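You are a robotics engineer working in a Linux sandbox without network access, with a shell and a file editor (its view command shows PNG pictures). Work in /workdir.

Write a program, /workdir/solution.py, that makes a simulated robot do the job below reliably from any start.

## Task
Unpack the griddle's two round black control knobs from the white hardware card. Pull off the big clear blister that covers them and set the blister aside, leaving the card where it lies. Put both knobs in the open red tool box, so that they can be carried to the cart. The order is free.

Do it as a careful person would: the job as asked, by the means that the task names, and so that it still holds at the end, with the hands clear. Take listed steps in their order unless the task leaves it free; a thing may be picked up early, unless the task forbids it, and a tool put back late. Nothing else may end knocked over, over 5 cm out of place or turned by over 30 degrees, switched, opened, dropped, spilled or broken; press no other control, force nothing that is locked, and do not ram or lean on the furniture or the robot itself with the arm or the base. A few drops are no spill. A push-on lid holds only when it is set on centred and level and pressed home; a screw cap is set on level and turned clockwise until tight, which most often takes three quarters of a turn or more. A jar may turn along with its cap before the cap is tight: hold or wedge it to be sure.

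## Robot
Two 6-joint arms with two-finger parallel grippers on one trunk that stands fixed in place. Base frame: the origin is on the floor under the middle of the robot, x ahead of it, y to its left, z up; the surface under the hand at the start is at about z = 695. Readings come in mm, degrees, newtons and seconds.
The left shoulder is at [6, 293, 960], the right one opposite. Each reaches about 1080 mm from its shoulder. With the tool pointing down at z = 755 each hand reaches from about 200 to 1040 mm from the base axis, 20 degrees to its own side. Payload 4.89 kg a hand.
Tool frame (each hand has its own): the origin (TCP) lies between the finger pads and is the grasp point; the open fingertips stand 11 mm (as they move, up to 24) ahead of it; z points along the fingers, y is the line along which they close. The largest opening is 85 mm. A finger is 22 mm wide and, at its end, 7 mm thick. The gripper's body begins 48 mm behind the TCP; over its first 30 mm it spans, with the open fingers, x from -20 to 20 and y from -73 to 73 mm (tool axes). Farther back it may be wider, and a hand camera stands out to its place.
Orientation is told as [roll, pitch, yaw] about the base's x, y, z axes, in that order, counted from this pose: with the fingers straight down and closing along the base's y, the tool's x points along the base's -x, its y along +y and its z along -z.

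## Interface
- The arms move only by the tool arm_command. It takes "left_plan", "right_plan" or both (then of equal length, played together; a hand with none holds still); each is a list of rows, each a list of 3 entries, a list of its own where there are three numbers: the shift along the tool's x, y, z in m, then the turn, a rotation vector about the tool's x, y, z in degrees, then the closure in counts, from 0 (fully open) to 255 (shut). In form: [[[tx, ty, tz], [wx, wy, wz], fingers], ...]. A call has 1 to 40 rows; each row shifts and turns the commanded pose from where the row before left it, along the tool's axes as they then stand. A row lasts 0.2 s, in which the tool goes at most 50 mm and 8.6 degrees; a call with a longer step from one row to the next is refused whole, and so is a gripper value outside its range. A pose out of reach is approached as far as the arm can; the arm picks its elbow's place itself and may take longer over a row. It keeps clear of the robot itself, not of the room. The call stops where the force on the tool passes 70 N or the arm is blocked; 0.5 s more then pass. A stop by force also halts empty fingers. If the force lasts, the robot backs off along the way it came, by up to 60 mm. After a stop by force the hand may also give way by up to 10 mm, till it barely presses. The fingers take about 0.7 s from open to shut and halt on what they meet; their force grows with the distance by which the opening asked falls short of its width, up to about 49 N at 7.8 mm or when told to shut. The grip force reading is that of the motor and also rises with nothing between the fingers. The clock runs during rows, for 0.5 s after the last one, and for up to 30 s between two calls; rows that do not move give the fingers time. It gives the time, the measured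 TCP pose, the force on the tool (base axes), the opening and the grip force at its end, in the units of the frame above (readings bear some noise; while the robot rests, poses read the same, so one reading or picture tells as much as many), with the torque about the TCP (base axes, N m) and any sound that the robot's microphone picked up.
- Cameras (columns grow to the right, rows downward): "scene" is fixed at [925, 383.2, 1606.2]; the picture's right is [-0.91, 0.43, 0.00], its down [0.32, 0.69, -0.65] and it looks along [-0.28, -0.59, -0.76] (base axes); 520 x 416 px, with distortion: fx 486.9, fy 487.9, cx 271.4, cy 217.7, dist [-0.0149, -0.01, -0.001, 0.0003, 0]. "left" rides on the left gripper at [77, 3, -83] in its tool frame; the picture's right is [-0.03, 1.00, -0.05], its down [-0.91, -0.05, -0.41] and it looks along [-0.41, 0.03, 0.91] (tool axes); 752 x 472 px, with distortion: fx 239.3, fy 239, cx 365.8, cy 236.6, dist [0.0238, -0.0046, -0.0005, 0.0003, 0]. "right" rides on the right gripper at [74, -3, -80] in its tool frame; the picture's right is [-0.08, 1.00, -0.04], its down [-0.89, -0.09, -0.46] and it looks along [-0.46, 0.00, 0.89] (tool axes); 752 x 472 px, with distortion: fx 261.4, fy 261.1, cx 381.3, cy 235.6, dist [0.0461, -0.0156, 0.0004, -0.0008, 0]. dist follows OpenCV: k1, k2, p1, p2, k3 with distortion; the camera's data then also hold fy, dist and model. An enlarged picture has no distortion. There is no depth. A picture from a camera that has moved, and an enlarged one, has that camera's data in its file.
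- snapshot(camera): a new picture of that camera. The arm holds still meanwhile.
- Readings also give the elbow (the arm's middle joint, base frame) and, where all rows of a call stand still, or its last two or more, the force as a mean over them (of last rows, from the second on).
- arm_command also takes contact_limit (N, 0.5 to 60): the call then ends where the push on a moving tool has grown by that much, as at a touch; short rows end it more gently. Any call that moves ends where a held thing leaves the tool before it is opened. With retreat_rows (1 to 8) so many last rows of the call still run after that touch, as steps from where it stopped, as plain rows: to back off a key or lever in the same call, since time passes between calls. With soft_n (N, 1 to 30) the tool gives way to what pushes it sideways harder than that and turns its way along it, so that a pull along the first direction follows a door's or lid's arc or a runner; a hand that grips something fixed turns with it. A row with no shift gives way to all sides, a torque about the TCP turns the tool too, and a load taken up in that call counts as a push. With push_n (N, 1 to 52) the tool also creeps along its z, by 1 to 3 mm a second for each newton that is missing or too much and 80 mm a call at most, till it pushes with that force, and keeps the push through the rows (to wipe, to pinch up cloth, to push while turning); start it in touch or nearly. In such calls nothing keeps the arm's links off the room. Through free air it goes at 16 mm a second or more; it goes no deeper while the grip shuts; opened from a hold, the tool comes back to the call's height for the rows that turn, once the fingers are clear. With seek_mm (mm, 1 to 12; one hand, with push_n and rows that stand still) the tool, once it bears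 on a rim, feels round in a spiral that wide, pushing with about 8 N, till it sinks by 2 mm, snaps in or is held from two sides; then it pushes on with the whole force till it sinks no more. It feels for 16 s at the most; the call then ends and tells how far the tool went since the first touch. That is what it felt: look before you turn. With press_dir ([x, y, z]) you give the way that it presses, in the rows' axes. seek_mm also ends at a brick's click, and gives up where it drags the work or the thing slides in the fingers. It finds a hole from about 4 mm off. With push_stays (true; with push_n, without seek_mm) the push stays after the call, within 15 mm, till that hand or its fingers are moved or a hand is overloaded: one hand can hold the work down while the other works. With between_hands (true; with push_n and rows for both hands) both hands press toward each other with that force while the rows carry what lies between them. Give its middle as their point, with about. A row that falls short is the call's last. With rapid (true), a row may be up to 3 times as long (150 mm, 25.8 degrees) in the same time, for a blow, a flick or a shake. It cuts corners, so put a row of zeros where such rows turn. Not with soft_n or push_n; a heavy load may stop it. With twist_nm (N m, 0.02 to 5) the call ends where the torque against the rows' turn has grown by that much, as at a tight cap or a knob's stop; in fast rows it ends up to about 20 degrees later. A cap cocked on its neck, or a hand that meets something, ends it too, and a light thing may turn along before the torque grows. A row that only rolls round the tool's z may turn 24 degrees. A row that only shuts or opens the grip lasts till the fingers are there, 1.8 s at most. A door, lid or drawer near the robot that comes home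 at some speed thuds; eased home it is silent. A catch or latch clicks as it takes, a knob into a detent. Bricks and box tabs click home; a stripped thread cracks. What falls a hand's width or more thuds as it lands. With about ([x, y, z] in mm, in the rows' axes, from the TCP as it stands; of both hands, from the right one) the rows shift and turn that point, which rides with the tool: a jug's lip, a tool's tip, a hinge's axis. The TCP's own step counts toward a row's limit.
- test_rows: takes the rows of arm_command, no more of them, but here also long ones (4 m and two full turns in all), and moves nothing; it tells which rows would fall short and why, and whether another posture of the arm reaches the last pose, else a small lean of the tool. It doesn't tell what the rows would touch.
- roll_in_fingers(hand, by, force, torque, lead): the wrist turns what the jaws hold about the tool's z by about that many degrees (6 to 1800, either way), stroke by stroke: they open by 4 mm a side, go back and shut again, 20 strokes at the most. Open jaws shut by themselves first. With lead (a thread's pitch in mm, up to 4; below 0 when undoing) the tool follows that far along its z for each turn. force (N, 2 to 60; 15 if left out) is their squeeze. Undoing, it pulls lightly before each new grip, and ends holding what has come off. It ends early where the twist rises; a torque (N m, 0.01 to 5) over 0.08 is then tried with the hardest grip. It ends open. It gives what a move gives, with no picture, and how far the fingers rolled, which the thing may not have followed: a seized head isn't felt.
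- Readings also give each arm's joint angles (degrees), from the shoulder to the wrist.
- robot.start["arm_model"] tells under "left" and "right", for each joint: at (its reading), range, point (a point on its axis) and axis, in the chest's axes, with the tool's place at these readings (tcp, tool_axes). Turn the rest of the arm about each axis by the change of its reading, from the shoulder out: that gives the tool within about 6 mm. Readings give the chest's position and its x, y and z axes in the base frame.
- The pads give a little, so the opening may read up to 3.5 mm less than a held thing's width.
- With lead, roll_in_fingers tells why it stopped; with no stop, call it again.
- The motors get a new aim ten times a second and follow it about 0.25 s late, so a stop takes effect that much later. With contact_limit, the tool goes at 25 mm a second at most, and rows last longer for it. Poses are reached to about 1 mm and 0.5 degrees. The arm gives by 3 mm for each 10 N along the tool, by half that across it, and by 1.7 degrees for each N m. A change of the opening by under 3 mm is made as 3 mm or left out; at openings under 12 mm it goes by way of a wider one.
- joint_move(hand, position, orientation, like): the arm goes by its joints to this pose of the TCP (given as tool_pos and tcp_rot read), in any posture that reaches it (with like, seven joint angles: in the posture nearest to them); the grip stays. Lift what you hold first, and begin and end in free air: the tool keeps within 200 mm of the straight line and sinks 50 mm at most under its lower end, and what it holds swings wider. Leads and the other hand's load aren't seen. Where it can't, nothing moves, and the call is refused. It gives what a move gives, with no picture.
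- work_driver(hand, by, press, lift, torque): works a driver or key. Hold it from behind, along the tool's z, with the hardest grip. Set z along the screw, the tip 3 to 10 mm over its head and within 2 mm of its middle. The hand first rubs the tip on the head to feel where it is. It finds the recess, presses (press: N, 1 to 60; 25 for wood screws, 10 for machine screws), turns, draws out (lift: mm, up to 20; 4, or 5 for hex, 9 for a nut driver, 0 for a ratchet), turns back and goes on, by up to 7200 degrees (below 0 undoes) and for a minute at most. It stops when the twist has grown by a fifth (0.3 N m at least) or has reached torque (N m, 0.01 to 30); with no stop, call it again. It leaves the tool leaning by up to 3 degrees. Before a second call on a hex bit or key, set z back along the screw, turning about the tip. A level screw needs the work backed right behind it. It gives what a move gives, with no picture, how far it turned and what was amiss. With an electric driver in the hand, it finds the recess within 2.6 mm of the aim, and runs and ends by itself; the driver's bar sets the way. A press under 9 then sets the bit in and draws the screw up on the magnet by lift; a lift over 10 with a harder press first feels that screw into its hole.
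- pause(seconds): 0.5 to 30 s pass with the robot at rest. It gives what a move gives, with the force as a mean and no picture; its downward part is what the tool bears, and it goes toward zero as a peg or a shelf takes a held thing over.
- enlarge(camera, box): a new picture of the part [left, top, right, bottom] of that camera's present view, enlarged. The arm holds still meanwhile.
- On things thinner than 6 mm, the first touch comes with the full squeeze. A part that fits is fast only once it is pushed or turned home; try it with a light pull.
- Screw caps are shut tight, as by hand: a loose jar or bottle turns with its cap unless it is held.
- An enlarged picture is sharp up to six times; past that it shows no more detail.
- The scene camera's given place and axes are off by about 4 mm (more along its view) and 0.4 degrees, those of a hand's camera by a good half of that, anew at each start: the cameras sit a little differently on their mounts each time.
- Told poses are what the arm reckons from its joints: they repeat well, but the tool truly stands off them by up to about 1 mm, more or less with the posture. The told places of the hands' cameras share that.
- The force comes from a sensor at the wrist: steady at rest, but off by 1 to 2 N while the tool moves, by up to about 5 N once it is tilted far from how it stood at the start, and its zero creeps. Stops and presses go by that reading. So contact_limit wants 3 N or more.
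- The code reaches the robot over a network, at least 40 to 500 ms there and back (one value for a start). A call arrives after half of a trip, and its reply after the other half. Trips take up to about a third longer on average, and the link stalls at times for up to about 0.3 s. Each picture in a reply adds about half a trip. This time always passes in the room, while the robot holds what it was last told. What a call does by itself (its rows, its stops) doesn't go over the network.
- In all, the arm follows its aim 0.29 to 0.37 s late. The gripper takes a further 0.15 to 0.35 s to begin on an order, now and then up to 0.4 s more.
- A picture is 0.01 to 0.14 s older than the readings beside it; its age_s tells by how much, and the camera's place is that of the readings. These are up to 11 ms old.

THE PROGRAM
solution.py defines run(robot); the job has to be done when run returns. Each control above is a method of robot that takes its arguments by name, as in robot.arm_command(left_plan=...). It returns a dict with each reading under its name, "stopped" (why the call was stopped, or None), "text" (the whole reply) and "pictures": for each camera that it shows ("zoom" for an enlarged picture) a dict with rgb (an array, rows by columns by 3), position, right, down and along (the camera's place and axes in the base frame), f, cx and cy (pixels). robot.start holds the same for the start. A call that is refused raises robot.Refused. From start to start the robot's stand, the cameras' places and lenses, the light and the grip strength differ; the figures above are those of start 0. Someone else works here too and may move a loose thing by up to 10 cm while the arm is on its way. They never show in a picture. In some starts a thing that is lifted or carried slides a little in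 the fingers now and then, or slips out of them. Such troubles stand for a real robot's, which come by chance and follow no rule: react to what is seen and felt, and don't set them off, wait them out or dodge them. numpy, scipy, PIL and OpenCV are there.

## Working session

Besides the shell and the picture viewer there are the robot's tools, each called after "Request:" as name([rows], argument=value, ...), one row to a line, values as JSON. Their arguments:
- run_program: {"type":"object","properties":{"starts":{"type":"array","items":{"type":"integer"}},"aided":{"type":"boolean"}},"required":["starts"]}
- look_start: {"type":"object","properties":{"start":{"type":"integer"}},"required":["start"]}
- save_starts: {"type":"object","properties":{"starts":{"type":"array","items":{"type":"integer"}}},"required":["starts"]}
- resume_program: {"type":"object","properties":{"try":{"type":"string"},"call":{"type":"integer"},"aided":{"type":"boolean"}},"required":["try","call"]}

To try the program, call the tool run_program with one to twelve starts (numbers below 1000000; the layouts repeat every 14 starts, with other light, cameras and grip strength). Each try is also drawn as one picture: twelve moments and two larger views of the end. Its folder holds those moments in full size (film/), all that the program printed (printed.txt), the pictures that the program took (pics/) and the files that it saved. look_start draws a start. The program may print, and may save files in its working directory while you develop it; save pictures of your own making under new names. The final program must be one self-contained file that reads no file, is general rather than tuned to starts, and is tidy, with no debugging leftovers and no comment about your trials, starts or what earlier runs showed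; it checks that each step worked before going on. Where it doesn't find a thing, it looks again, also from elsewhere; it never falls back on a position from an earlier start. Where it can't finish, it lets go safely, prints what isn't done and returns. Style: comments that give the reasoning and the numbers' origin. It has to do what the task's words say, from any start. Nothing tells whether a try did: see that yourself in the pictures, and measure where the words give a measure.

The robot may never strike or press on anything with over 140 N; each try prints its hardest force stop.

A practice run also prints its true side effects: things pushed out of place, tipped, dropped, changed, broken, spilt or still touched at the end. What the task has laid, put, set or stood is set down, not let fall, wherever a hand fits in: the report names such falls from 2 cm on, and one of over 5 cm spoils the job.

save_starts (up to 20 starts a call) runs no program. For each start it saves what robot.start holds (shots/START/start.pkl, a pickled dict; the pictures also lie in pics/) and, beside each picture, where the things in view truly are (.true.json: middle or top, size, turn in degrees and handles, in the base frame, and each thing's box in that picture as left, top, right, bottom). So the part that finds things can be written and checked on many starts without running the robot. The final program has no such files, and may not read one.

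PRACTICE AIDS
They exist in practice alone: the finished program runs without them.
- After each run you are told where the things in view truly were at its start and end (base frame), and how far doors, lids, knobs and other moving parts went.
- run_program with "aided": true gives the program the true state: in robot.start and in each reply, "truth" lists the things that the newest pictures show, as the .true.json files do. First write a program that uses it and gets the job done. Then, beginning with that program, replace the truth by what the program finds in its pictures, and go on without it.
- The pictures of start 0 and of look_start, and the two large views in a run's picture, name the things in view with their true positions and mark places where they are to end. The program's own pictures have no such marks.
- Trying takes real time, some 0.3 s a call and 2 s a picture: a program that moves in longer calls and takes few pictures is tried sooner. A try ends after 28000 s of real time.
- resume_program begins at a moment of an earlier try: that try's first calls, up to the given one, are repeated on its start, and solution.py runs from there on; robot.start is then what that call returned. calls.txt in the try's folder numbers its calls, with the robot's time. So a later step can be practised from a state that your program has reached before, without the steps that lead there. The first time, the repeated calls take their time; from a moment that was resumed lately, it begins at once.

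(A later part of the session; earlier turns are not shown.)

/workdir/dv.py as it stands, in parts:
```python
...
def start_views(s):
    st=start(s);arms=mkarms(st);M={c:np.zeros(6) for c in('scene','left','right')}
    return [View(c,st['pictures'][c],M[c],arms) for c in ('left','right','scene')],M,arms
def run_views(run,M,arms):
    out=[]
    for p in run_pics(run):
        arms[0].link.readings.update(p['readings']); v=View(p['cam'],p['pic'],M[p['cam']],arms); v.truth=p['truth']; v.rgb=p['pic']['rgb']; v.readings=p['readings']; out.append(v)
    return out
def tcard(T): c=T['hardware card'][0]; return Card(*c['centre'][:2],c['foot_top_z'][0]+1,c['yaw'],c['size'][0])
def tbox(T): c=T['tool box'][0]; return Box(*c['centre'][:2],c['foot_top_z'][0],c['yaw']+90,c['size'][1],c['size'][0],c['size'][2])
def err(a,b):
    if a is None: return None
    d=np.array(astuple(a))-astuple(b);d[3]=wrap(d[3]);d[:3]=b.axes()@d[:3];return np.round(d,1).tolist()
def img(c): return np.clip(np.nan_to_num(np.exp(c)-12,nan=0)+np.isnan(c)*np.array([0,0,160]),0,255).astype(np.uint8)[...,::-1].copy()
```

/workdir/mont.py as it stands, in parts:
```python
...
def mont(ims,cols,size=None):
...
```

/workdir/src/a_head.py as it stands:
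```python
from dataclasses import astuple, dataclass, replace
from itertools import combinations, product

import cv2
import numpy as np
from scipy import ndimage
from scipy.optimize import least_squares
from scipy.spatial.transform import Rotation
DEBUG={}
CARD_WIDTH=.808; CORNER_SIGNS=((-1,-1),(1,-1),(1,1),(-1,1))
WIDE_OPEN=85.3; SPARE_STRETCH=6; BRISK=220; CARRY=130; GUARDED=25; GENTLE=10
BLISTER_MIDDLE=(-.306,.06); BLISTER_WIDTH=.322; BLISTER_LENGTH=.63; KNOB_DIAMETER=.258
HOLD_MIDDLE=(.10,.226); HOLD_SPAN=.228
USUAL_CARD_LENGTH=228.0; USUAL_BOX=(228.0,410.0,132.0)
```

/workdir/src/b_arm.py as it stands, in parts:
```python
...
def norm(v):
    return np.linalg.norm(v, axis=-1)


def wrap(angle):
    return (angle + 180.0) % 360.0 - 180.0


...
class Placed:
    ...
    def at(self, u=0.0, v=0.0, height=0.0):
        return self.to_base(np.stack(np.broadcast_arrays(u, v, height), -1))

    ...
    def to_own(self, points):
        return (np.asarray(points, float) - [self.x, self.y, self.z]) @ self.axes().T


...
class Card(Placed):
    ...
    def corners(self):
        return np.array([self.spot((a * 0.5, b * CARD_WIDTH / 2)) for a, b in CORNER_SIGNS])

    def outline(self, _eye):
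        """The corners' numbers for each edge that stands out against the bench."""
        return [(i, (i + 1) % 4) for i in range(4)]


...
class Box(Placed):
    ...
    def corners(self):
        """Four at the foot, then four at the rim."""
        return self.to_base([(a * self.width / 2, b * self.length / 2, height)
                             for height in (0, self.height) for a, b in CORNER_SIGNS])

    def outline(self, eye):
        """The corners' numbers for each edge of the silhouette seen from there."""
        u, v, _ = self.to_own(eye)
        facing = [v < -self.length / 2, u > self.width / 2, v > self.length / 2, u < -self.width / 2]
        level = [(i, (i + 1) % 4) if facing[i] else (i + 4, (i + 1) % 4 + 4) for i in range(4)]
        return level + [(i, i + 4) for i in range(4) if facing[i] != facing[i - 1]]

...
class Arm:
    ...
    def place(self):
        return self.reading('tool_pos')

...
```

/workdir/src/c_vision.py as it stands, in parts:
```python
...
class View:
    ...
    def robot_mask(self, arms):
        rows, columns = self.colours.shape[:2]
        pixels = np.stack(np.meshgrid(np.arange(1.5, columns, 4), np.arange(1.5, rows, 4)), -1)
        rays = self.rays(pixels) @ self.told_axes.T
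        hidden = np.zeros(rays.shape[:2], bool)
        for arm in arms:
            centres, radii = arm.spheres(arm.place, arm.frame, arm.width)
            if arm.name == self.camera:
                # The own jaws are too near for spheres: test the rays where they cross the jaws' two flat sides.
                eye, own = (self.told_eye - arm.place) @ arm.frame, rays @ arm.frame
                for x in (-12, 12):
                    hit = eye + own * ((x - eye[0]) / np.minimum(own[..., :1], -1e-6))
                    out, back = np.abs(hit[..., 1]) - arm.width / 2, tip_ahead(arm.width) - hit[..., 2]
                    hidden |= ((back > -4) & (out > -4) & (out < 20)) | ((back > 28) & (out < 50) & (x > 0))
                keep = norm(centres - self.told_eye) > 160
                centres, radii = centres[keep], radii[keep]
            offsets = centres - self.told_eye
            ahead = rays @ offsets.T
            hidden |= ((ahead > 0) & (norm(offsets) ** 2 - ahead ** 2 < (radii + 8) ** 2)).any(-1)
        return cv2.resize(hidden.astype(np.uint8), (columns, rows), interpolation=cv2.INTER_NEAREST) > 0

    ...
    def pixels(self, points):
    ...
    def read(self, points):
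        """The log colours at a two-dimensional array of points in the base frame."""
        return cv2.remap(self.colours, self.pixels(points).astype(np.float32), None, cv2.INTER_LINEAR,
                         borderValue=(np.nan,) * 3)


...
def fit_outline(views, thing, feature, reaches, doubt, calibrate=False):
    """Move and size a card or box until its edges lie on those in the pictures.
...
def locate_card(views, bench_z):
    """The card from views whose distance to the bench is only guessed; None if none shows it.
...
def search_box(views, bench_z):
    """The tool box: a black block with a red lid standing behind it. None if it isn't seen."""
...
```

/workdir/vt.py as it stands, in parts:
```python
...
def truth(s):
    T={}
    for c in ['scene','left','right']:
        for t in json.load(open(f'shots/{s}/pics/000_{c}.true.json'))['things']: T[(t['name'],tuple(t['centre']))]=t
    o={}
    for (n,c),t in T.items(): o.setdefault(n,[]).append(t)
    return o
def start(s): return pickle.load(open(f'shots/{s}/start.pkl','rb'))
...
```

```bash
cd /workdir && cat src/aided_head.py && cat src/aided_job.py && cat vt.py m.py mont.py
```

```text
import pickle
from dataclasses import dataclass, astuple, replace
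import cv2
import numpy as np
from scipy.spatial.transform import Rotation
CARD_WIDTH=.808; CORNER_SIGNS=((-1,-1),(1,-1),(1,1),(-1,1))
WIDE_OPEN=85.3; SPARE_STRETCH=15; BRISK=220; CARRY=130; GUARDED=25; GENTLE=10
BLISTER_MIDDLE=(-.306,.06); BLISTER_WIDTH=.322; BLISTER_LENGTH=.63
HOLD_MIDDLE=(.10,.226); HOLD_SPAN=.228

def tcard():
    c=TRUTH['hardware card'][0]; return Card(*c['centre'][:2],c['foot_top_z'][0]+1,c['yaw'],c['size'][0])
def tbox():
    c=TRUTH['tool box'][0]; return Box(*c['centre'][:2],c['foot_top_z'][0],c['yaw']+90,c['size'][1],c['size'][0],c['size'][2])
def plan_drop(arm,box,grip_h,taken):
    us,vs=np.meshgrid(np.arange(-box.width/2+55,box.width/2-55,12),np.arange(-box.length/2+55,box.length/2-55,12))
    P=box.at(us.ravel(),vs.ravel(),grip_h)
    for t in taken: P=P[norm((P-t)[:,:2])>95]
    best=(-1e9,)
    bear=float(yaw_of(box.at()-arm.base))
    for lean in (0,5,10,15,20):
        for yaw in np.arange(0,360,30)+box.yaw:
            F=turn(-lean*heading(bear+90))@tool_frame(yaw)
            ok=arm.reaches(P,F)&arm.reaches(P+UP*(box.height+30),F)
            cl=np.min([box.clearance(*hand_spheres(P+UP*h,F)) for h in (0,40)],0)
            sc=np.where(ok,np.minimum(cl,35)-1.5*lean-.01*norm(P-arm.place)-.02*abs(wrap(yaw-yaw_and_lean(arm.frame)[0])),-1e9)
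            i=np.argmax(sc)
            if sc[i]>best[0]: best=(sc[i],P[i],F,lean,cl[i])
    return best
def run(robot):
    link=Link(robot); _note(robot.start)
    arms=[Arm(link,n) for n in('left','right')]
    card=tcard(); box=tbox()
    arms.sort(key=lambda a:-plan_drop(a,box,25,[])[0]+.01*norm(a.base-card.at()))
    dbg([(a.name,plan_drop(a,box,25,[])[::3]) for a in arms])
    A,H=arms
    snap=lambda a=A:link.call('snapshot',camera=a.name)
    scene=lambda:link.call('snapshot',camera='scene')
    park=np.array([450,H.side*420,card.z+400])
    H.move(park,tool_frame(0))
    bear=float(yaw_of(card.at()-A.base))+A.side*12
    gy=min([card.yaw+90,card.yaw-90],key=lambda y:abs(wrap(y-bear)))
    for y in (bear-100,bear,bear+100)[::1 if wrap(gy-bear)>0 else -1]:
        A.move(card.at(0,0,210)+10*heading(y),tool_frame(y)); snap()
    # box look
    bb=float(yaw_of(box.at()-A.base))
    for dv,dz in ((0,380),):
        F=tool_frame(bb,-5)
        p=box.at(-40,0,dz)
        while not A.reaches(p,F): p=p-10*heading(bb)
        A.rise_to(card.z+300)
        A.move(p,F); snap()
    card=tcard(); box=tbox(); L=card.length
    aside=card.at(10,-.404*L-.16*L-30)
    opts=[(abs(pi)+.01*abs(wrap(y-bear)),pi,y) for pi in (0,-10,10,-20,20) for y in (card.yaw,card.yaw+180) if A.reaches(aside+UP*41,tool_frame(y,pi)) and A.reaches(aside+UP*130,tool_frame(y,pi)) and box.clearance(*hand_spheres(aside+UP*41,tool_frame(y,pi)))>15]
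    if card.x<430: opts=[o for o in opts if o[1]==-20]
    _,pitch,ay=min(opts); dbg('pitch',pitch,ay)
    F=tool_frame(float(yaw_of(aside-A.base)),0);p=aside+UP*280
    while not A.reaches(p,F): p=p-10*heading(yaw_of(aside-A.base))
    A.move(p,F);snap()
    Fg=tool_frame(gy,pitch)
    A.move(card.spot(BLISTER_MIDDLE,170),Fg); snap()
    for k in range(3):
        card=tcard()
        Fh=tool_frame(card.yaw+180,-33); H.opening=HOLD_SPAN*L-7
        ph=card.spot(HOLD_MIDDLE)-Fh@[11,0,tip_ahead(H.opening)]
        dbg('spare',H.posture(ph,Fh)[0],H.posture(ph+UP*70,Fh)[0],'gap',[gap_between(H.spheres(ph+UP*a,Fh),A.spheres(card.spot(BLISTER_MIDDLE,b),Fg)) for a,b in((70,170),(0,170),(0,100),(0,41))])
        if k==0: H.move(ph+UP*150+heading(yaw_of(H.base-ph))*120+[70*(card.y>200),0,-50*(card.y>200)],Fh)
        else: A.move(card.spot(BLISTER_MIDDLE,170),Fg)
        H.move(ph+UP*60,Fh); snap()
        if norm(tcard().at()-card.at())<3: break
        dbg('CARD MOVED')
    H.move(ph+UP*12); H.feel_down_to(ph[2]-10,GENTLE); H.move(H.aim[0]-7*UP,speed=GUARDED)
    A.move(card.spot(BLISTER_MIDDLE,120),Fg); snap(); scene()
    card=tcard()
    A.move(card.spot(BLISTER_MIDDLE,70),Fg)
    A.feel_down_to(card.z+39,15); A.set_opening(.322*L-4)
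    A.try_move(A.aim[0]+UP*15,speed=GENTLE); A.try_move(A.aim[0]+UP*50,speed=60); snap()
    H.move(H.aim[0]+UP*40,speed=60); H.move(ph+UP*150+heading(yaw_of(H.base-ph))*120+[70*(card.y>200),0,-50*(card.y>200)],Fh); H.move(park,tool_frame(0))
    if not A.try_move(aside+UP*104,tool_frame(ay,pitch),speed=CARRY):
        snap()
        A.try_move(aside+UP*60,speed=60); A.feel_down_to(card.z+25,GENTLE)
    else: snap();scene()
    A.set_opening(85.3); A.move(np.r_[A.aim[0][:2],card.z+130],speed=60); snap(); scene()
    taken=[]
    for k in range(4):
        card=tcard()
        A.move(card.spot(BLISTER_MIDDLE,190)+40*heading(gy),tool_frame(gy)); snap(); scene()
        box=tbox()
        ks=[t for t in TRUTH['control knob'] if (np.abs(box.to_own(t['centre'])[:2])>[box.width/2,box.length/2]).any()]
        if not ks: break
        t=ks[0]; p=np.array(t['centre']); p[2]=card.z+24
        A.opening=t['size'][1]+16
        A.move(p+UP*60); snap()
        t2=min(TRUTH['control knob'],key=lambda q:norm(np.array(q['centre'])-p))
        if norm(np.array(t2['centre'])-t['centre'])>3: dbg('KNOB MOVED'); continue
        A.move(p+UP*35); A.feel_down_to(p[2],GUARDED); A.set_opening(0)
        s,q,F,lean,cl=plan_drop(A,box,28,taken); dbg('drop',s,q,lean,cl)
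        top=box.z+box.height+55
        if A.try_move(np.r_[p[:2],top],speed=CARRY) or A.try_move(np.r_[q[:2],top],F,speed=CARRY):
            snap();scene();A.set_opening(85);A.rise_to(top);continue
        snap();scene()
        if not A.try_move(q+UP*25,speed=CARRY): A.feel_down_to(q[2]-15,GENTLE)
        A.set_opening(t['size'][1]+14); taken.append(q); A.rise_to(top,speed=CARRY); snap()
import json,cv2,numpy as np,pickle
def load(path):
    p=json.load(open(path+'.json')); p={k:(np.array(v) if isinstance(v,list) else v) for k,v in p.items()}
    p['rgb']=cv2.imread(path+'.png')[...,::-1].copy(); return p
def project(p,X):
    d=np.asarray(X,float)-p['position']; z=d@p['along']; z=np.where(z>1,z,np.nan); x=d@p['right']/z; y=d@p['down']/z
    if 'dist' in p:
        k1,k2,p1,p2,k3=p['dist']; r=x*x+y*y; r=np.where(r<4,r,np.nan); g=1+r*(k1+r*(k2+r*k3))
        x,y=x*g+2*p1*x*y+p2*(r+2*x*x),y*g+p1*(r+2*y*y)+2*p2*x*y
    return np.stack([p['f']*x+p['cx'],p.get('fy',p['f'])*y+p['cy']],-1)
def ortho(p,c,yaw,size,res):
    u=np.array([np.cos(np.radians(yaw)),np.sin(np.radians(yaw)),0]); v=np.array([-u[1],u[0],0])
    a=np.arange(-size[0]/2,size[0]/2,res); b=np.arange(size[1]/2,-size[1]/2,-res)
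    X=np.array(c,float)+a[None,:,None]*u+b[:,None,None]*v
    m=np.nan_to_num(project(p,X),nan=-9).astype(np.float32)
    return cv2.remap(p['rgb'],m[...,0],m[...,1],cv2.INTER_LINEAR)
def truth(s):
    T={}
    for c in ['scene','left','right']:
        for t in json.load(open(f'shots/{s}/pics/000_{c}.true.json'))['things']: T[(t['name'],tuple(t['centre']))]=t
    o={}
    for (n,c),t in T.items(): o.setdefault(n,[]).append(t)
    return o
def start(s): return pickle.load(open(f'shots/{s}/start.pkl','rb'))
import glob
def run_pics(run):
    P=pickle.load(open(f'runs/{run}/pics.pkl','rb')); fs=sorted(glob.glob(f'runs/{run}/pics/*.png'))[3:]
    assert len(fs)==len(P),(len(fs),len(P))
    out=[]
    for p,f in zip(P,fs):
        m=dict(p['meta']); m['rgb']=cv2.imread(f)[...,::-1].copy(); p['pic']=m; out.append(p)
    return out
import sys,cv2
from mont import mont
out,cols=sys.argv[1],int(sys.argv[2])
ims=[]
for f in sys.argv[3:]:
    i=cv2.imread(f); cv2.putText(i,f[-34:],(5,15),0,.5,(0,255,255),1); ims.append(i)
cv2.imwrite(out,mont(ims,cols))
import pickle,cv2,numpy as np,sys
def mont(ims,cols,size=None):
    if size is None: size=(max(i.shape[1] for i in ims),max(i.shape[0] for i in ims))
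    out=[]
    for i in ims:
        s=min(size[0]/i.shape[1],size[1]/i.shape[0])
        j=cv2.resize(i,None,fx=s,fy=s,interpolation=cv2.INTER_AREA if s<1 else cv2.INTER_CUBIC)[:size[1],:size[0]]
        c=np.zeros((size[1],size[0],3),np.uint8); c[:j.shape[0],:j.shape[1]]=j; out.append(c)
    while len(out)%cols: out.append(np.zeros_like(out[0]))
    return np.vstack([np.hstack(out[i:i+cols]) for i in range(0,len(out),cols)])
if __name__=='__main__':
    for cam in ['scene','left','right']:
        ims=[]
        for s in range(20):
            st=pickle.load(open(f'shots/{s}/start.pkl','rb'))
            p=st['pictures'][cam]
            print(s,cam,p['rgb'].shape,p['f'])
            i=p['rgb'][...,::-1].copy(); cv2.putText(i,str(s),(5,25),0,1,(0,255,255),2); ims.append(i)
        cv2.imwrite(f'v/{cam}_a.png',mont(ims[:9],3)); cv2.imwrite(f'v/{cam}_b.png',mont(ims[9:18],3))
```

View /workdir/v/scene_a.png

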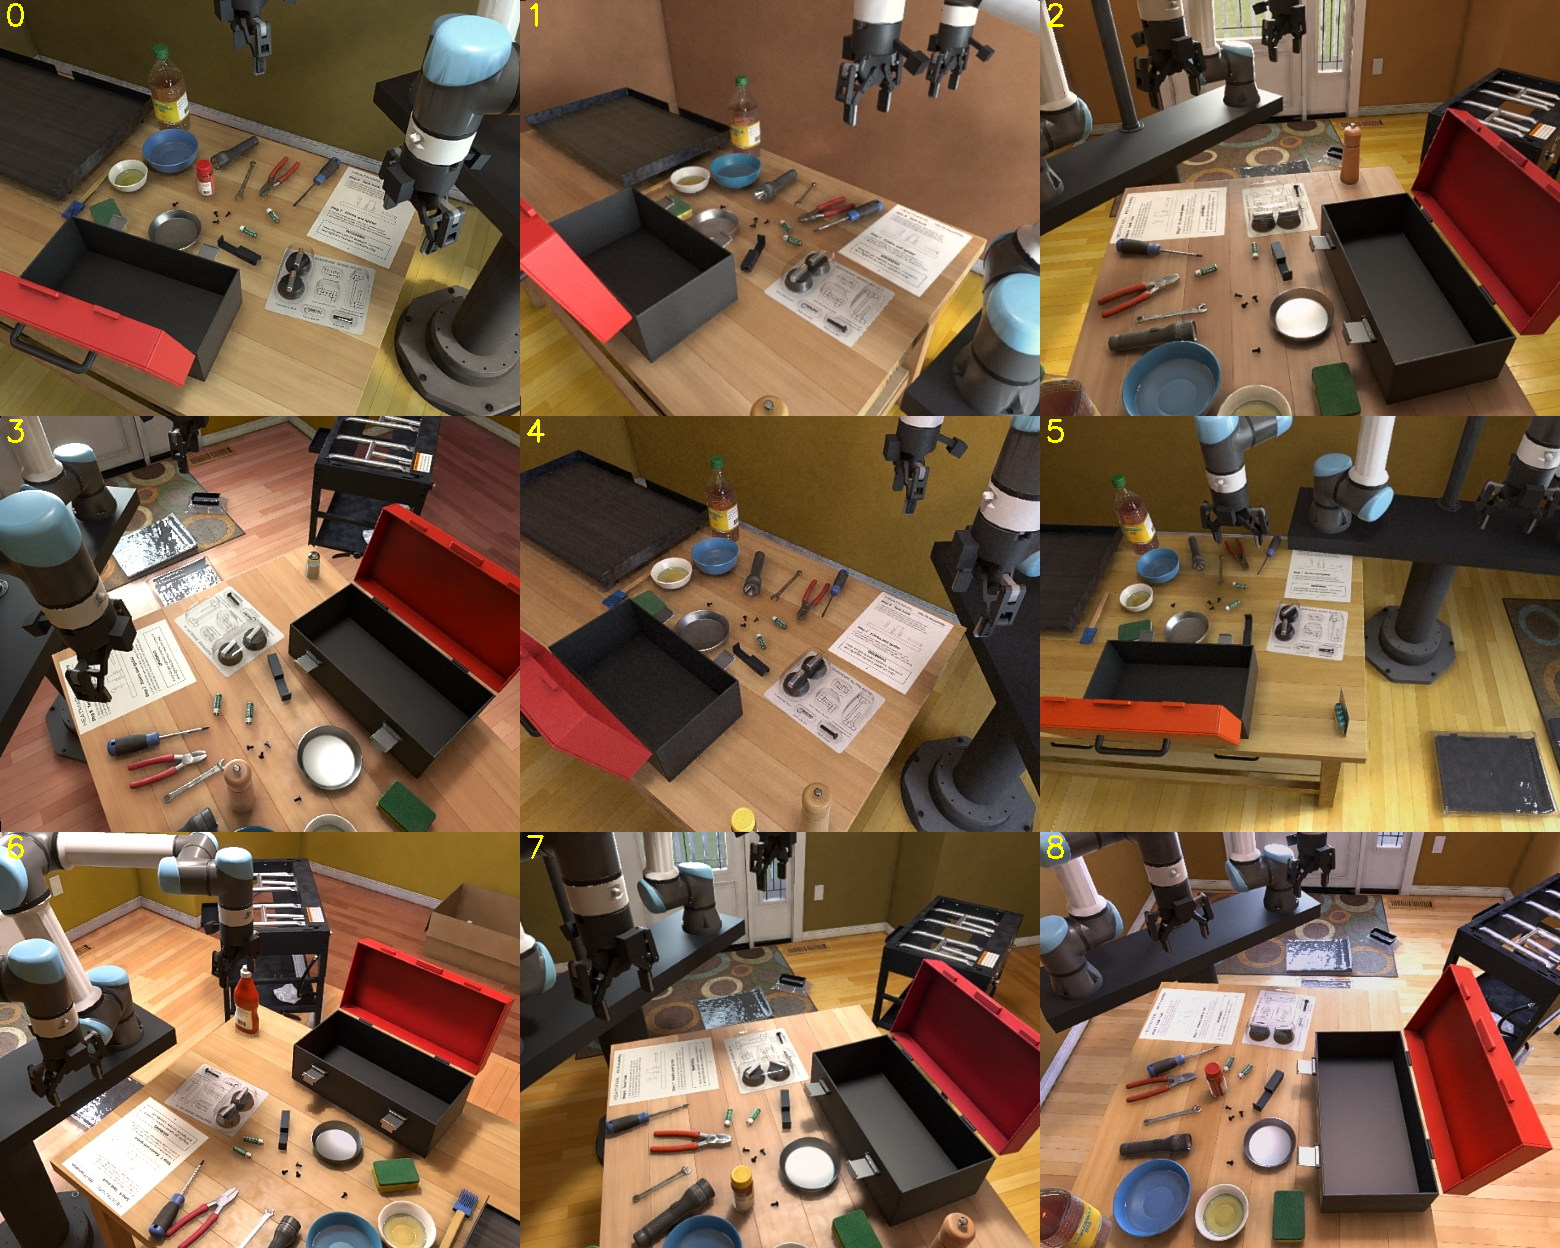

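```bash
cd /workdir && ls runs runs/006_start2 runs/006_start2/pics | head -100 && python -c "
from dv import *
for s in range(20):
    T=truth(s);c=tcard(T);b=tbox(T);st=start(s)
    print(s,np.round(astuple(c)),np.round(astuple(b)),'box in card',np.round(c.to_own(b.at())[:2]),round(wrap(b.yaw-c.yaw)),'scene',np.round(st['pictures']['scene']['position']),[ (n[:8],np.round(c.to_own(t['centre'])[:2]).tolist()) for n in T for t in T[n] if n not in('hardware card','tool box','control knob') and 'blister' not in n and norm(c.to_own(t['centre'])[:2])>150])
"
```

```text
runs:
002_start0
003_start0
004_start0
004_start3
005_start1
005_start2
005_start5
006_start0
006_start1
006_start12
006_start13
006_start2
006_start3
006_start4
006_start6
006_start8
006_start9
007_start4

runs/006_start2:
calls.txt
film
film.png
log.txt
pics
pics.pkl
printed.txt
solution.py

runs/006_start2/pics:
000_left.json
000_left.png
000_right.json
000_right.png
000_scene.json
000_scene.png
004_right.json
004_right.png
006_right.json
006_right.png
009_right.json
009_right.png
013_right.json
013_right.png
015_right.json
015_right.png
018_right.json
018_right.png
022_right.json
022_right.png
028_right.json
028_right.png
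029_scene.json
029_scene.png
036_right.json
036_right.png
043_right.json
043_right.png
050_right.json
050_right.png
051_scene.json
051_scene.png
053_right.json
053_right.png
054_scene.json
054_scene.png
056_right.json
056_right.png
065_right.json
065_right.png
066_scene.json
066_scene.png
072_right.json
072_right.png
075_right.json
075_right.png
076_scene.json
076_scene.png
078_right.json
078_right.png
086_right.json
086_right.png
087_scene.json
087_scene.png
092_right.json
092_right.png
094_right.json
094_right.png
095_scene.json
095_scene.png
0 [590. -81. 696. 138. 208.] [ 959. -199.  695.   44.  202.  389.  130.] box in card [-353. -159.] -94 scene [ 925.  383. 1606.] [('lid', [-343.0, 196.0]), ('lid', [-523.0, 400.0]), ('spice ja', [-343.0, 196.0]), ('left too', [-237.0, -49.0]), ('penlight', [-159.0, 163.0]), ('shelf sc', [-266.0, 137.0])]
1 [ 421.  482.  808. -172.  239.] [737. 782. 807.  96. 248. 406. 141.] box in card [-355. -253.] -92 scene [  -7.  998. 1501.] [('instruct', [58.0, 277.0]), ('cross sc', [-122.0, 266.0]), ('left too', [-235.0, -116.0]), ('pliers', [-203.0, 258.0])]
2 [622. -17. 767. 139. 227.] [1044. -118.  766.   51.  239.  447.  124.] box in card [-385. -201.] -88 scene [1275. -739. 1483.] [('salt mil', [101.0, -237.0]), ('penlight', [-220.0, 201.0]), ('penlight', [-175.0, 82.0]), ('cross sc', [-131.0, 310.0]), ('left too', [-264.0, -62.0]), ('instruct', [36.0, 288.0])]
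3 [637. -23. 791. 139. 247.] [1038. -144.  790.   48.  230.  426.  132.] box in card [-382. -172.] -91 scene [ 862. -696. 1721.] [('salt mil', [-380.0, 246.0]), ('cross sc', [-156.0, 311.0]), ('pliers', [-229.0, 334.0]), ('spanner', [-287.0, 301.0]), ('torch', [-363.0, 398.0]), ('penlight', [-172.0, 160.0]), ('penlight', [-241.0, 117.0]), ('shelf sc', [-305.0, 166.0]), ('shelf sc', [-336.0, 157.0]), ('lid', [-592.0, 461.0])]
4 [602.  36. 781. 136. 233.] [1011.   15.  780.   46.  233.  392.  140.] box in card [-309. -269.] -90 scene [ 726.  607. 1648.] [('instruct', [22.0, 277.0])]
5 [ 495. -435.  730.   89.  221.] [ 758. -735.  729.    5.  219.  382.  121.] box in card [-295. -268.] -84 scene [1172. -339. 1686.] [('left too', [-203.0, -133.0]), ('tank hoo', [-174.0, -41.0]), ('penlight', [-250.0, 54.0]), ('penlight', [-247.0, 139.0]), ('shelf sc', [-308.0, 34.0]), ('shelf sc', [-296.0, 70.0]), ('shelf sc', [-322.0, 55.0]), ('right to', [-415.0, -156.0])]
6 [ 440.  450.  763. -171.  227.] [761. 743. 762.  89. 224. 426. 134.] box in card [-363. -239.] -100 scene [1184. -237. 1852.] [('left too', [-224.0, -133.0]), ('dish soa', [93.0, -296.0]), ('cross sc', [-109.0, 301.0]), ('instruct', [68.0, 251.0]), ('tank hoo', [-216.0, 8.0]), ('penlight', [-166.0, 75.0])]
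7 [594.  -9. 708. 137. 222.] [956. -95. 707.  50. 214. 377. 123.] box in card [-323. -184.] -87 scene [1044. -706. 1454.] [('lid', [-388.0, 148.0]), ('lid', [-566.0, 349.0]), ('pliers', [-226.0, 227.0]), ('cross sc', [-124.0, 310.0]), ('spanner', [-304.0, 296.0]), ('torch', [-382.0, 279.0]), ('spice ja', [-388.0, 148.0]), ('penlight', [-179.0, 135.0]), ('shelf sc', [-274.0, 116.0]), ('shelf sc', [-301.0, 105.0])]
8 [586.  43. 778. 132. 239.] [1015.   -6.  777.   53.  251.  431.  124.] box in card [-323. -286.] -79 scene [1284. -405. 1670.] [('lid', [-294.0, 107.0]), ('spice ja', [-294.0, 107.0]), ('cross sc', [-214.0, 237.0]), ('penlight', [-210.0, 107.0]), ('penlight', [-224.0, 53.0]), ('instruct', [-32.0, 278.0])]
9 [ 476.  476.  785. -169.  237.] [818. 742. 784.  87. 233. 408. 143.] box in card [-386. -196.] -104 scene [1103.  787. 1751.] [('left too', [-243.0, -93.0]), ('salt mil', [105.0, -235.0]), ('instruct', [88.0, 280.0]), ('cross sc', [-103.0, 320.0]), ('tank hoo', [-267.0, -4.0]), ('penlight', [-157.0, 139.0])]
10 [579.  13. 706. 129. 217.] [988. -47. 705.  47. 208. 402. 127.] box in card [-304. -280.] -82 scene [1260. -616. 1401.] [('cross sc', [-164.0, 212.0]), ('penlight', [-177.0, 72.0])]
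11 [586.   7. 692. 141. 208.] [969. -26. 691.  53. 212. 376. 120.] box in card [-318. -215.] -88 scene [1300.  124. 1586.] [('salt mil', [-372.0, 118.0]), ('pliers', [-234.0, 224.0]), ('penlight', [-205.0, 95.0]), ('penlight', [-157.0, 111.0]), ('shelf sc', [-274.0, 88.0]), ('shelf sc', [-300.0, 77.0]), ('shelf sc', [-289.0, 55.0]), ('lid', [-563.0, 314.0]), ('cross sc', [-172.0, 242.0]), ('spanner', [-298.0, 247.0]), ('torch', [-356.0, 290.0]), ('left too', [-218.0, -90.0])]
12 [461. 456. 805. 167. 243.] [828. 685. 804.  97. 246. 447. 135.] box in card [-306. -306.] -70 scene [ 884. -360. 1547.] [('lid', [108.0, -328.0]), ('left too', [-236.0, -132.0]), ('spice ja', [108.0, -328.0]), ('instruct', [-52.0, 290.0]), ('tool box', [-238.0, -488.0]), ('tank hoo', [-252.0, -74.0])]
13 [459. 466. 784. 178. 245.] [827. 718. 783.  89. 234. 425. 146.] box in card [-359. -265.] -89 scene [1386.  536. 1586.] [('salt sha', [-62.0, -215.0]), ('instruct', [1.0, 291.0]), ('left too', [-242.0, -128.0]), ('cross sc', [-183.0, 266.0])]
14 [590. -81. 696. 138. 208.] [ 959. -199.  695.   44.  202.  389.  130.] box in card [-353. -159.] -94 scene [ 947.  476. 1507.] [('lid', [-343.0, 196.0]), ('spice ja', [-343.0, 196.0]), ('penlight', [-159.0, 163.0]), ('penlight', [-201.0, 99.0]), ('spanner', [-261.0, 260.0]), ('pliers', [-192.0, 293.0]), ('shelf sc', [-266.0, 137.0]), ('shelf sc', [-293.0, 130.0]), ('shelf sc', [-285.0, 106.0]), ('left too', [-237.0, -49.0]), ('cross sc', [-84.0, 298.0]), ('torch', [-317.0, 343.0])]
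15 [ 421.  482.  808. -172.  239.] [737. 782. 807.  96. 248. 406. 141.] box in card [-355. -253.] -92 scene [1117.   28. 1744.] [('left too', [-235.0, -116.0]), ('tank hoo', [-217.0, -24.0]), ('penlight', [-182.0, 87.0]), ('penlight', [-233.0, 123.0]), ('instruct', [58.0, 277.0])]
16 [622. -17. 767. 139. 227.] [1044. -118.  766.   51.  239.  447.  124.] box in card [-385. -201.] -88 scene [1321. -619. 1555.] [('salt mil', [101.0, -237.0]), ('cross sc', [-131.0, 310.0]), ('penlight', [-220.0, 201.0]), ('pliers', [-270.0, 342.0]), ('spanner', [-332.0, 276.0]), ('torch', [-397.0, 306.0])]
17 [637. -22. 791. 140. 247.] [1039. -144.  790.   48.  230.  426.  132.] box in card [-386. -165.] -92 scene [ 875.  438. 1770.] [('cross sc', [-151.0, 314.0]), ('instruct', [63.0, 283.0]), ('pliers', [-224.0, 338.0])]
18 [602.  36. 781. 136. 233.] [1011.   15.  780.   46.  233.  392.  140.] box in card [-309. -269.] -90 scene [1413. -216. 1580.] [('salt mil', [170.0, -256.0]), ('lid', [83.0, -349.0]), ('spice ja', [83.0, -349.0])]
19 [ 495. -435.  730.   89.  221.] [ 757. -735.  729.    5.  219.  382.  121.] box in card [-295. -267.] -84 scene [1053. -983. 1615.] [('instruct', [1.0, 257.0]), ('cross sc', [-183.0, 285.0]), ('penlight', [-248.0, 139.0]), ('penlight', [-250.0, 54.0])]
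```

```bash
cd /workdir && python - <<'E'
import re
s=open('src/c_vision.py').read()
s=s.replace("""                    hidden |= ((back > -4) & (out > -4) & (out < 20)) | ((back > 28) & (out < 50) & (x > 0))
""","""                    pad = (back > -4) & (out > -5) & (out < 18)
                    knuckles = (back > 30) & (out > -5 - 0.8 * np.maximum(back - 40, 0)) & (out < 50)
                    hidden |= (pad | knuckles) & (back < 150)
""")
open('src/c_vision.py','w').write(s)
E
cat > t2.py <<'E'
from dv import *
ims=[]
for run,s,idx in (('006_start9',9,(0,3,4,5,9,12)),('006_start13',13,(4,10,11,13,15,16))):
    V,M,arms=start_views(s);R=run_views(run,M,arms)
    for i in idx:
        v=R[i];im=v.rgb[...,::-1].copy();m=np.isnan(v.colours[...,0]).astype(np.uint8)
        cs,_=cv2.findContours(m,cv2.RETR_LIST,cv2.CHAIN_APPROX_NONE);cv2.drawContours(im,cs,-1,(255,255,0),1);cv2.putText(im,f'{s}:{i}',(5,25),0,1,(0,255,255),2);ims.append(im)
cv2.imwrite('v/a.png',mont(ims,3,(600,377)))
E
python t2.py
```

```text
(no output)
```

View /workdir/v/a.png

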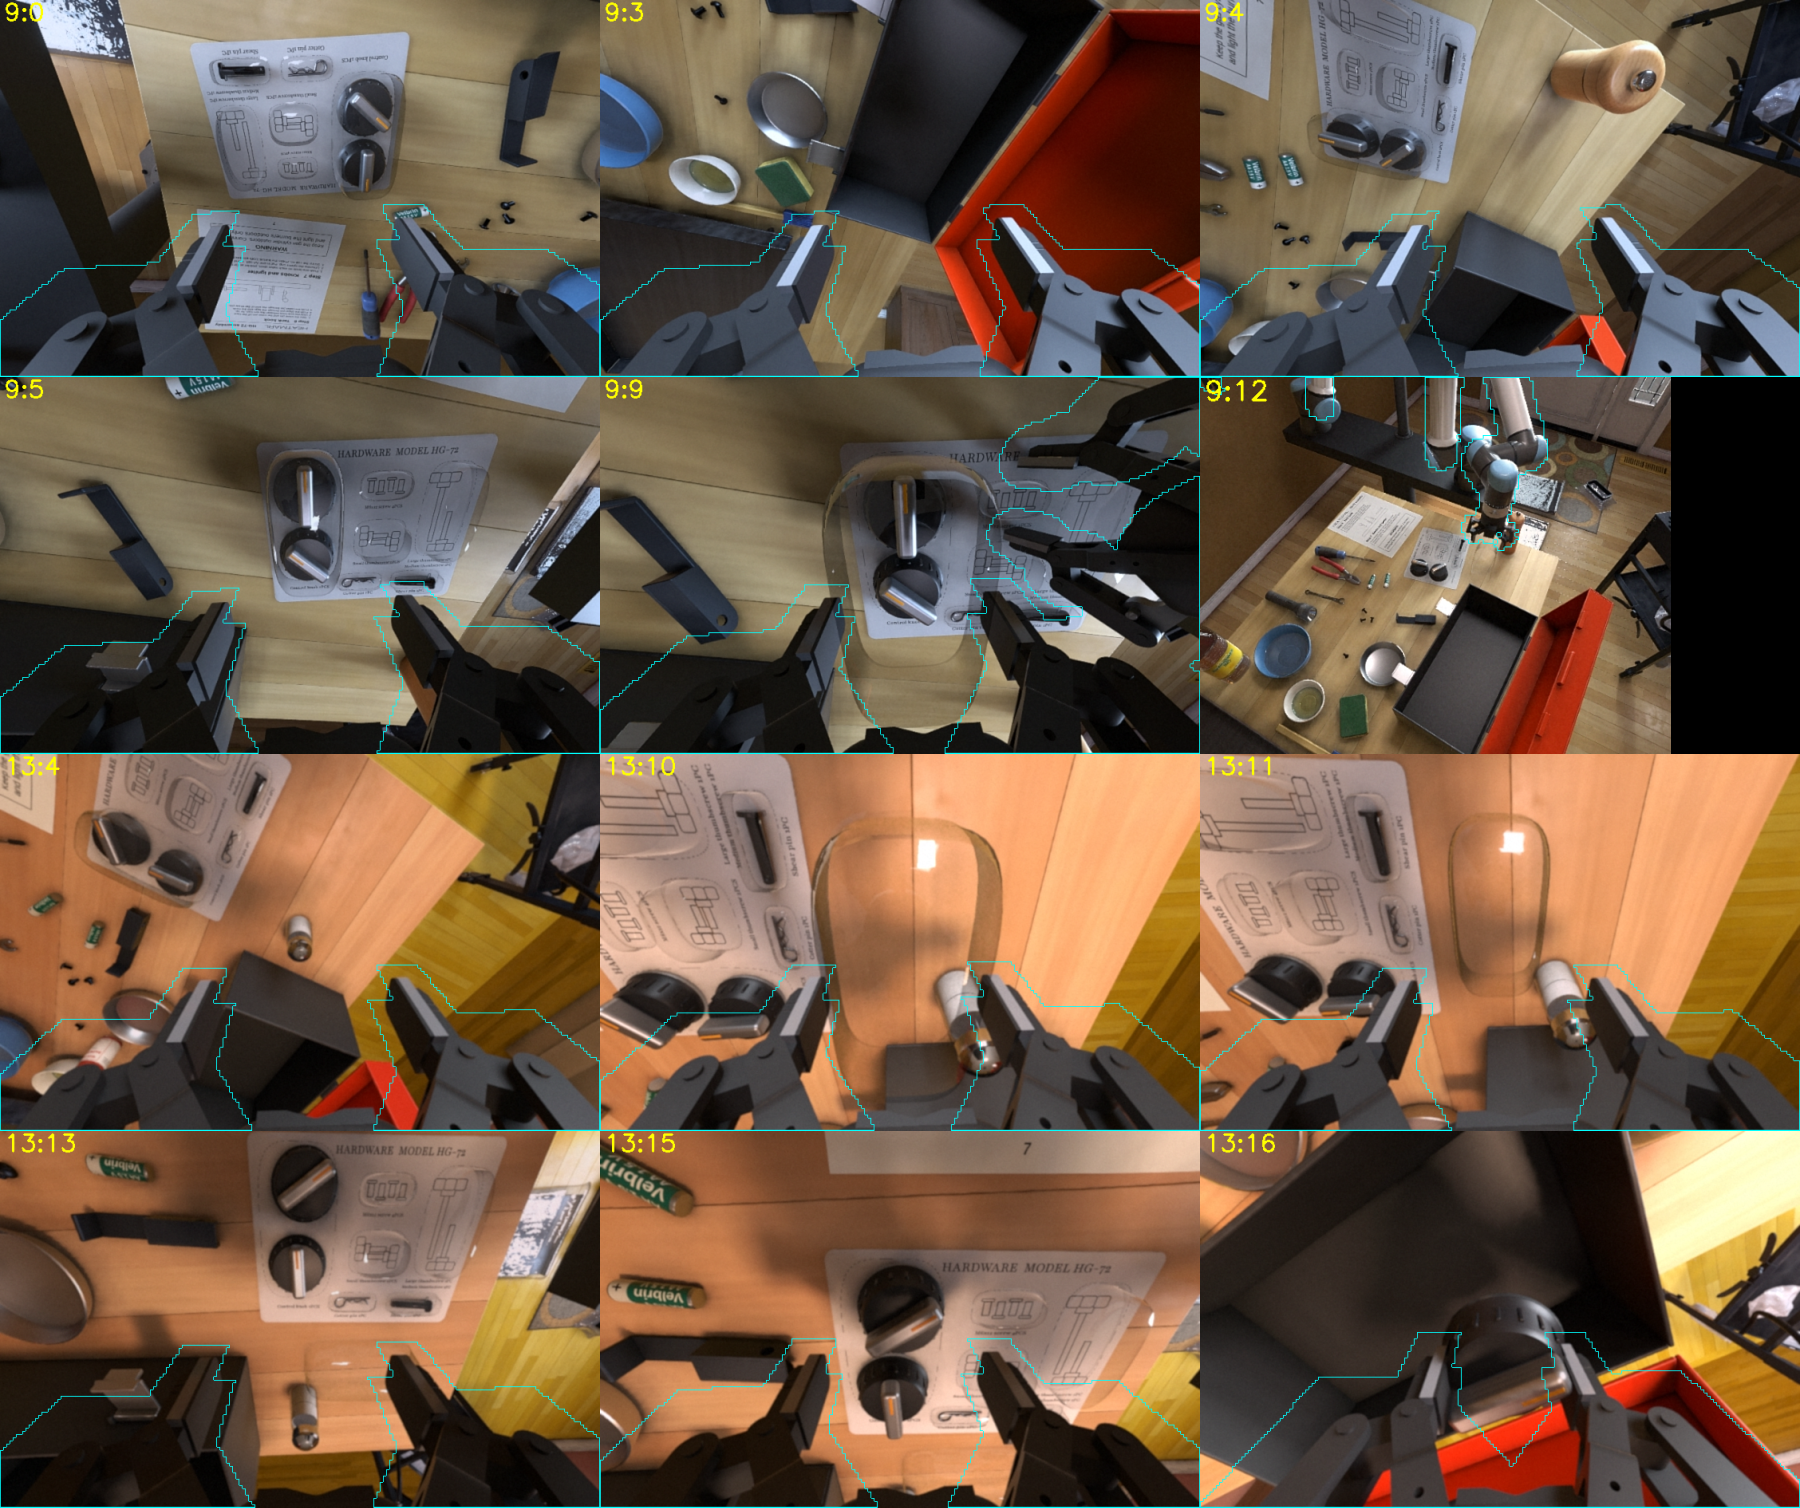

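```bash
cd /workdir && python - <<'E'
s=open('src/c_vision.py').read()
s=s.replace("""                    knuckles = (back > 30) & (out > -5 - 0.8 * np.maximum(back - 40, 0)) & (out < 50)
                    hidden |= (pad | knuckles) & (back < 150)
""","""                    knuckles = (back > 34) & (out > -5 - 0.8 * np.maximum(back - 40, 0)) & (out < 45)
                    palm = (hit[..., 2] < -33 - x) & (out < 45)
                    hidden |= pad | knuckles | palm
""")
open('src/c_vision.py','w').write(s)
E
cat > t3.py <<'E'
from dv import *
RUNS=[(f'006_start{s}',s) for s in (0,1,2,3,4,6,8,9,12,13)]+[('005_start5',5)]
if __name__=='__main__':
  for run,s in RUNS:
    V,M,arms=start_views(s);T=truth(s);z0=min(a.place[2] for a in arms)-370
    R=run_views(run,M,arms);t=time.time()
    c=locate_card(V,z0)
    c,sup=fit_outline(V,c,paleness,(12,5,3),[20,20,20,5,20],True)
    M0={k:v.copy() for k,v in M.items()}
    out=[]
    for sel in (V+R[:3],R[:3],[R[0],R[2]],R[:3]+[R[5]]):
        for k in M: M[k][:]=M0[k]
        c2,sup=fit_outline(sel,c,paleness,(10,4,2),[20,20,20,5,20],True)
        out+=[err(c2,tcard(T)),round(sup,2)]
    print(s,*out,round(time.time()-t,1))
E
python t3.py
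```

```text
0 [0.4, -0.4, 2.7, -0.2, 0.9] 1.0 [0.4, -0.4, 7.5, -0.3, -3.4] 1.0 [0.4, -0.4, 7.6, -0.3, -3.5] 1.0 [0.4, -0.4, 3.7, -0.3, -0.6] 1.0 1.9
1 [0.4, -0.5, -2.5, -0.2, 3.1] 1.0 [0.4, -0.4, -1.1, -0.2, 1.7] 1.0 [0.3, -0.5, -1.1, -0.2, 1.6] 0.99 [0.3, -0.5, 0.4, -0.2, 1.3] 1.0 1.8
2 [0.6, 0.4, -1.2, -0.5, 1.7] 1.0 [0.5, 0.4, 4.2, -0.5, -3.3] 0.99 [0.6, 0.2, 5.2, -0.5, -3.9] 0.99 [0.5, 0.3, -1.9, -0.5, 1.4] 1.0 1.9
3 [-0.2, -0.7, 1.0, 0.5, 2.0] 1.0 [-0.3, -0.7, 1.4, 0.6, 2.1] 1.0 [-0.2, -0.8, 1.9, 0.6, 1.7] 0.99 [-0.2, -0.7, 2.6, 0.6, 1.0] 1.0 1.9
4 [-0.2, 0.0, -2.0, -0.3, 2.2] 1.0 [-0.2, 0.0, -1.9, -0.3, 1.9] 1.0 [-0.3, 0.1, -2.1, -0.3, 2.0] 0.99 [-0.2, 0.1, -1.5, -0.3, 1.6] 1.0 1.9
6 [-0.2, -0.2, 0.9, -0.2, 1.2] 1.0 [-0.2, -0.3, 0.3, -0.2, 2.7] 1.0 [-0.2, -0.2, 0.2, -0.2, 2.7] 0.99 [-0.1, -0.3, 2.3, -0.3, 1.1] 1.0 1.8
8 [0.6, 1.0, -0.9, 0.3, 2.0] 1.0 [0.6, 1.0, -7.8, 0.2, 8.1] 1.0 [0.7, 1.0, -8.2, 0.2, 8.2] 1.0 [0.6, 1.0, 1.0, 0.2, 0.9] 1.0 1.8
9 [-0.2, -0.2, -0.0, 0.5, 1.5] 0.99 [-0.3, -0.2, 1.6, 0.5, 2.3] 1.0 [-0.3, -0.1, 1.4, 0.5, 2.5] 0.99 [-0.3, -0.2, 3.3, 0.5, 0.9] 1.0 2.0
12 [0.7, -0.5, -1.2, 0.6, 1.5] 1.0 [0.7, -0.5, -8.0, 0.6, 8.4] 0.99 [0.6, -0.5, -8.3, 0.6, 8.6] 0.99 [0.7, -0.4, 0.8, 0.5, 1.2] 0.99 2.0
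13 [0.8, 0.8, 3.3, -0.1, 1.3] 1.0 [0.9, 0.8, -0.4, -0.0, 4.4] 1.0 [0.9, 0.7, -0.5, -0.0, 4.3] 1.0 [0.9, 0.8, 3.6, -0.1, 1.0] 1.0 1.9
5 [0.2, -1.0, 4.6, -0.1, 0.7] 0.99 [0.2, -1.0, 11.9, -0.0, -5.2] 0.99 [0.3, -1.1, 12.5, 0.0, -5.6] 0.98 [0.2, -1.1, 4.2, 0.0, 0.7] 1.0 1.9
```

```bash
cd /workdir && sed -i 's/USUAL_BOX=(228.0,410.0,132.0)/USUAL_BOX=(210.0,410.0,124.0)/' src/a_head.py && cat > t4.py <<'E'
from dv import *
from t3 import RUNS
ims=[]
def draw(v,b,col):
    im=v.im
    C=b.corners()
    for i,j in b.outline(v.eye):
        P=v.pixels(np.linspace(C[i],C[j],30));P=P[P[:,0]!=-9]
        if len(P)>1: cv2.polylines(im,[(P*16).astype(np.int32)],False,col,1,cv2.LINE_AA,4)
for run,s in RUNS:
    V,M,arms=start_views(s);T=truth(s);z0=min(a.place[2] for a in arms)-370
    R=run_views(run,M,arms);t=time.time()
    c,sup=fit_outline(V+R[:3],tcard(T),paleness,(10,4,2),[20,20,20,5,20],True)
    out=[]
    for sel in (V,V+R[:3],V+R[:5]):
        b=search_box(sel,c.z-1);out+=[err(b,tbox(T)),round(DEBUG['box'],2)]
    print(s,*out,round(time.time()-t,1),flush=True)
    if s in (0,8) and b:
        for v in V+R[:5]:
            v.im=img(v.colours);draw(v,b,(0,255,0));ims.append(v.im)
cv2.imwrite('v/a.png',mont(ims,4,(480,300)))
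E
python t4.py
```

```text
0 [0.5, -0.1, 2.6, 0.1, -18.1, -0.8, -7.1] 0.84 [0.7, -0.1, 2.8, 0.2, -17.2, -0.6, -7.4] 0.87 [0.8, -0.4, 2.7, 0.3, -16.8, -0.2, -8.1] 0.86 5.4
1 [3.8, -1.5, -2.6, -0.1, -18.0, 0.5, -8.2] 0.82 [3.9, -1.7, -2.4, -0.2, -17.6, 0.5, -8.5] 0.85 [3.0, -2.9, -2.1, -0.4, -17.7, 2.8, -9.9] 0.86 5.3
2 [-0.2, 3.1, -1.3, -0.2, -19.3, -4.4, -8.6] 0.96 [-0.2, 2.9, -1.1, -0.1, -19.0, -5.1, -8.5] 0.97 [0.0, 2.5, -1.6, -0.1, -19.6, -5.7, -7.7] 0.93 5.0
3 [2.0, 1.4, 0.9, 0.7, -19.9, -8.4, -2.7] 0.89 [2.2, 1.9, 1.1, 0.6, -19.8, -7.9, -3.8] 0.92 [1.1, 1.8, 1.2, 0.3, -19.4, -7.7, -4.7] 0.91 4.7
4 [0.5, -3.5, -2.1, -0.2, -19.4, 4.8, -14.9] 0.87 [1.3, -2.4, -1.9, 0.1, -19.7, 2.6, -13.0] 0.89 [1.8, -1.1, -1.6, 0.2, -18.9, 0.7, -9.1] 0.82 5.1
6 [0.4, -0.3, 0.9, -0.1, -16.3, -2.2, -10.2] 0.94 [0.7, -0.3, 1.2, -0.1, -16.7, -2.2, -10.4] 0.95 [0.2, -1.1, 1.5, 0.1, -17.9, -0.7, -8.6] 0.94 5.1
8 None 0.49 None 0.45 None 0.36 5.9
9 [317.8, 32.6, 0.4, 91.3, -21.7, 17.0, -20.0] 0.52 [1.9, 12.0, 0.4, 0.3, -21.2, -24.2, -9.9] 0.91 [2.4, -1.7, 0.7, 0.3, -18.8, 2.3, -8.4] 0.9 5.7
12 [4.7, 1.5, -1.0, 0.7, -19.3, -1.3, -7.0] 0.99 [4.6, 1.6, -1.0, 0.8, -18.1, -1.6, -7.0] 0.89 [3.4, 1.3, -0.7, 0.4, -19.2, -0.9, -8.7] 0.95 5.6
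13 [-0.7, -0.3, 3.5, -0.3, -18.6, -0.6, -11.1] 0.85 [-0.3, -0.1, 3.8, -0.3, -19.6, 0.1, -11.8] 0.87 [-0.3, -0.3, 3.8, -0.3, -19.3, 0.2, -10.7] 0.9 5.2
5 [0.3, -0.3, 4.4, 0.0, -17.7, -3.9, -7.1] 0.81 [0.3, -0.3, 4.6, 0.1, -17.5, -3.0, -7.5] 0.85 [0.9, -1.2, 4.3, 0.3, -18.2, -0.6, -7.5] 0.85 4.8
```

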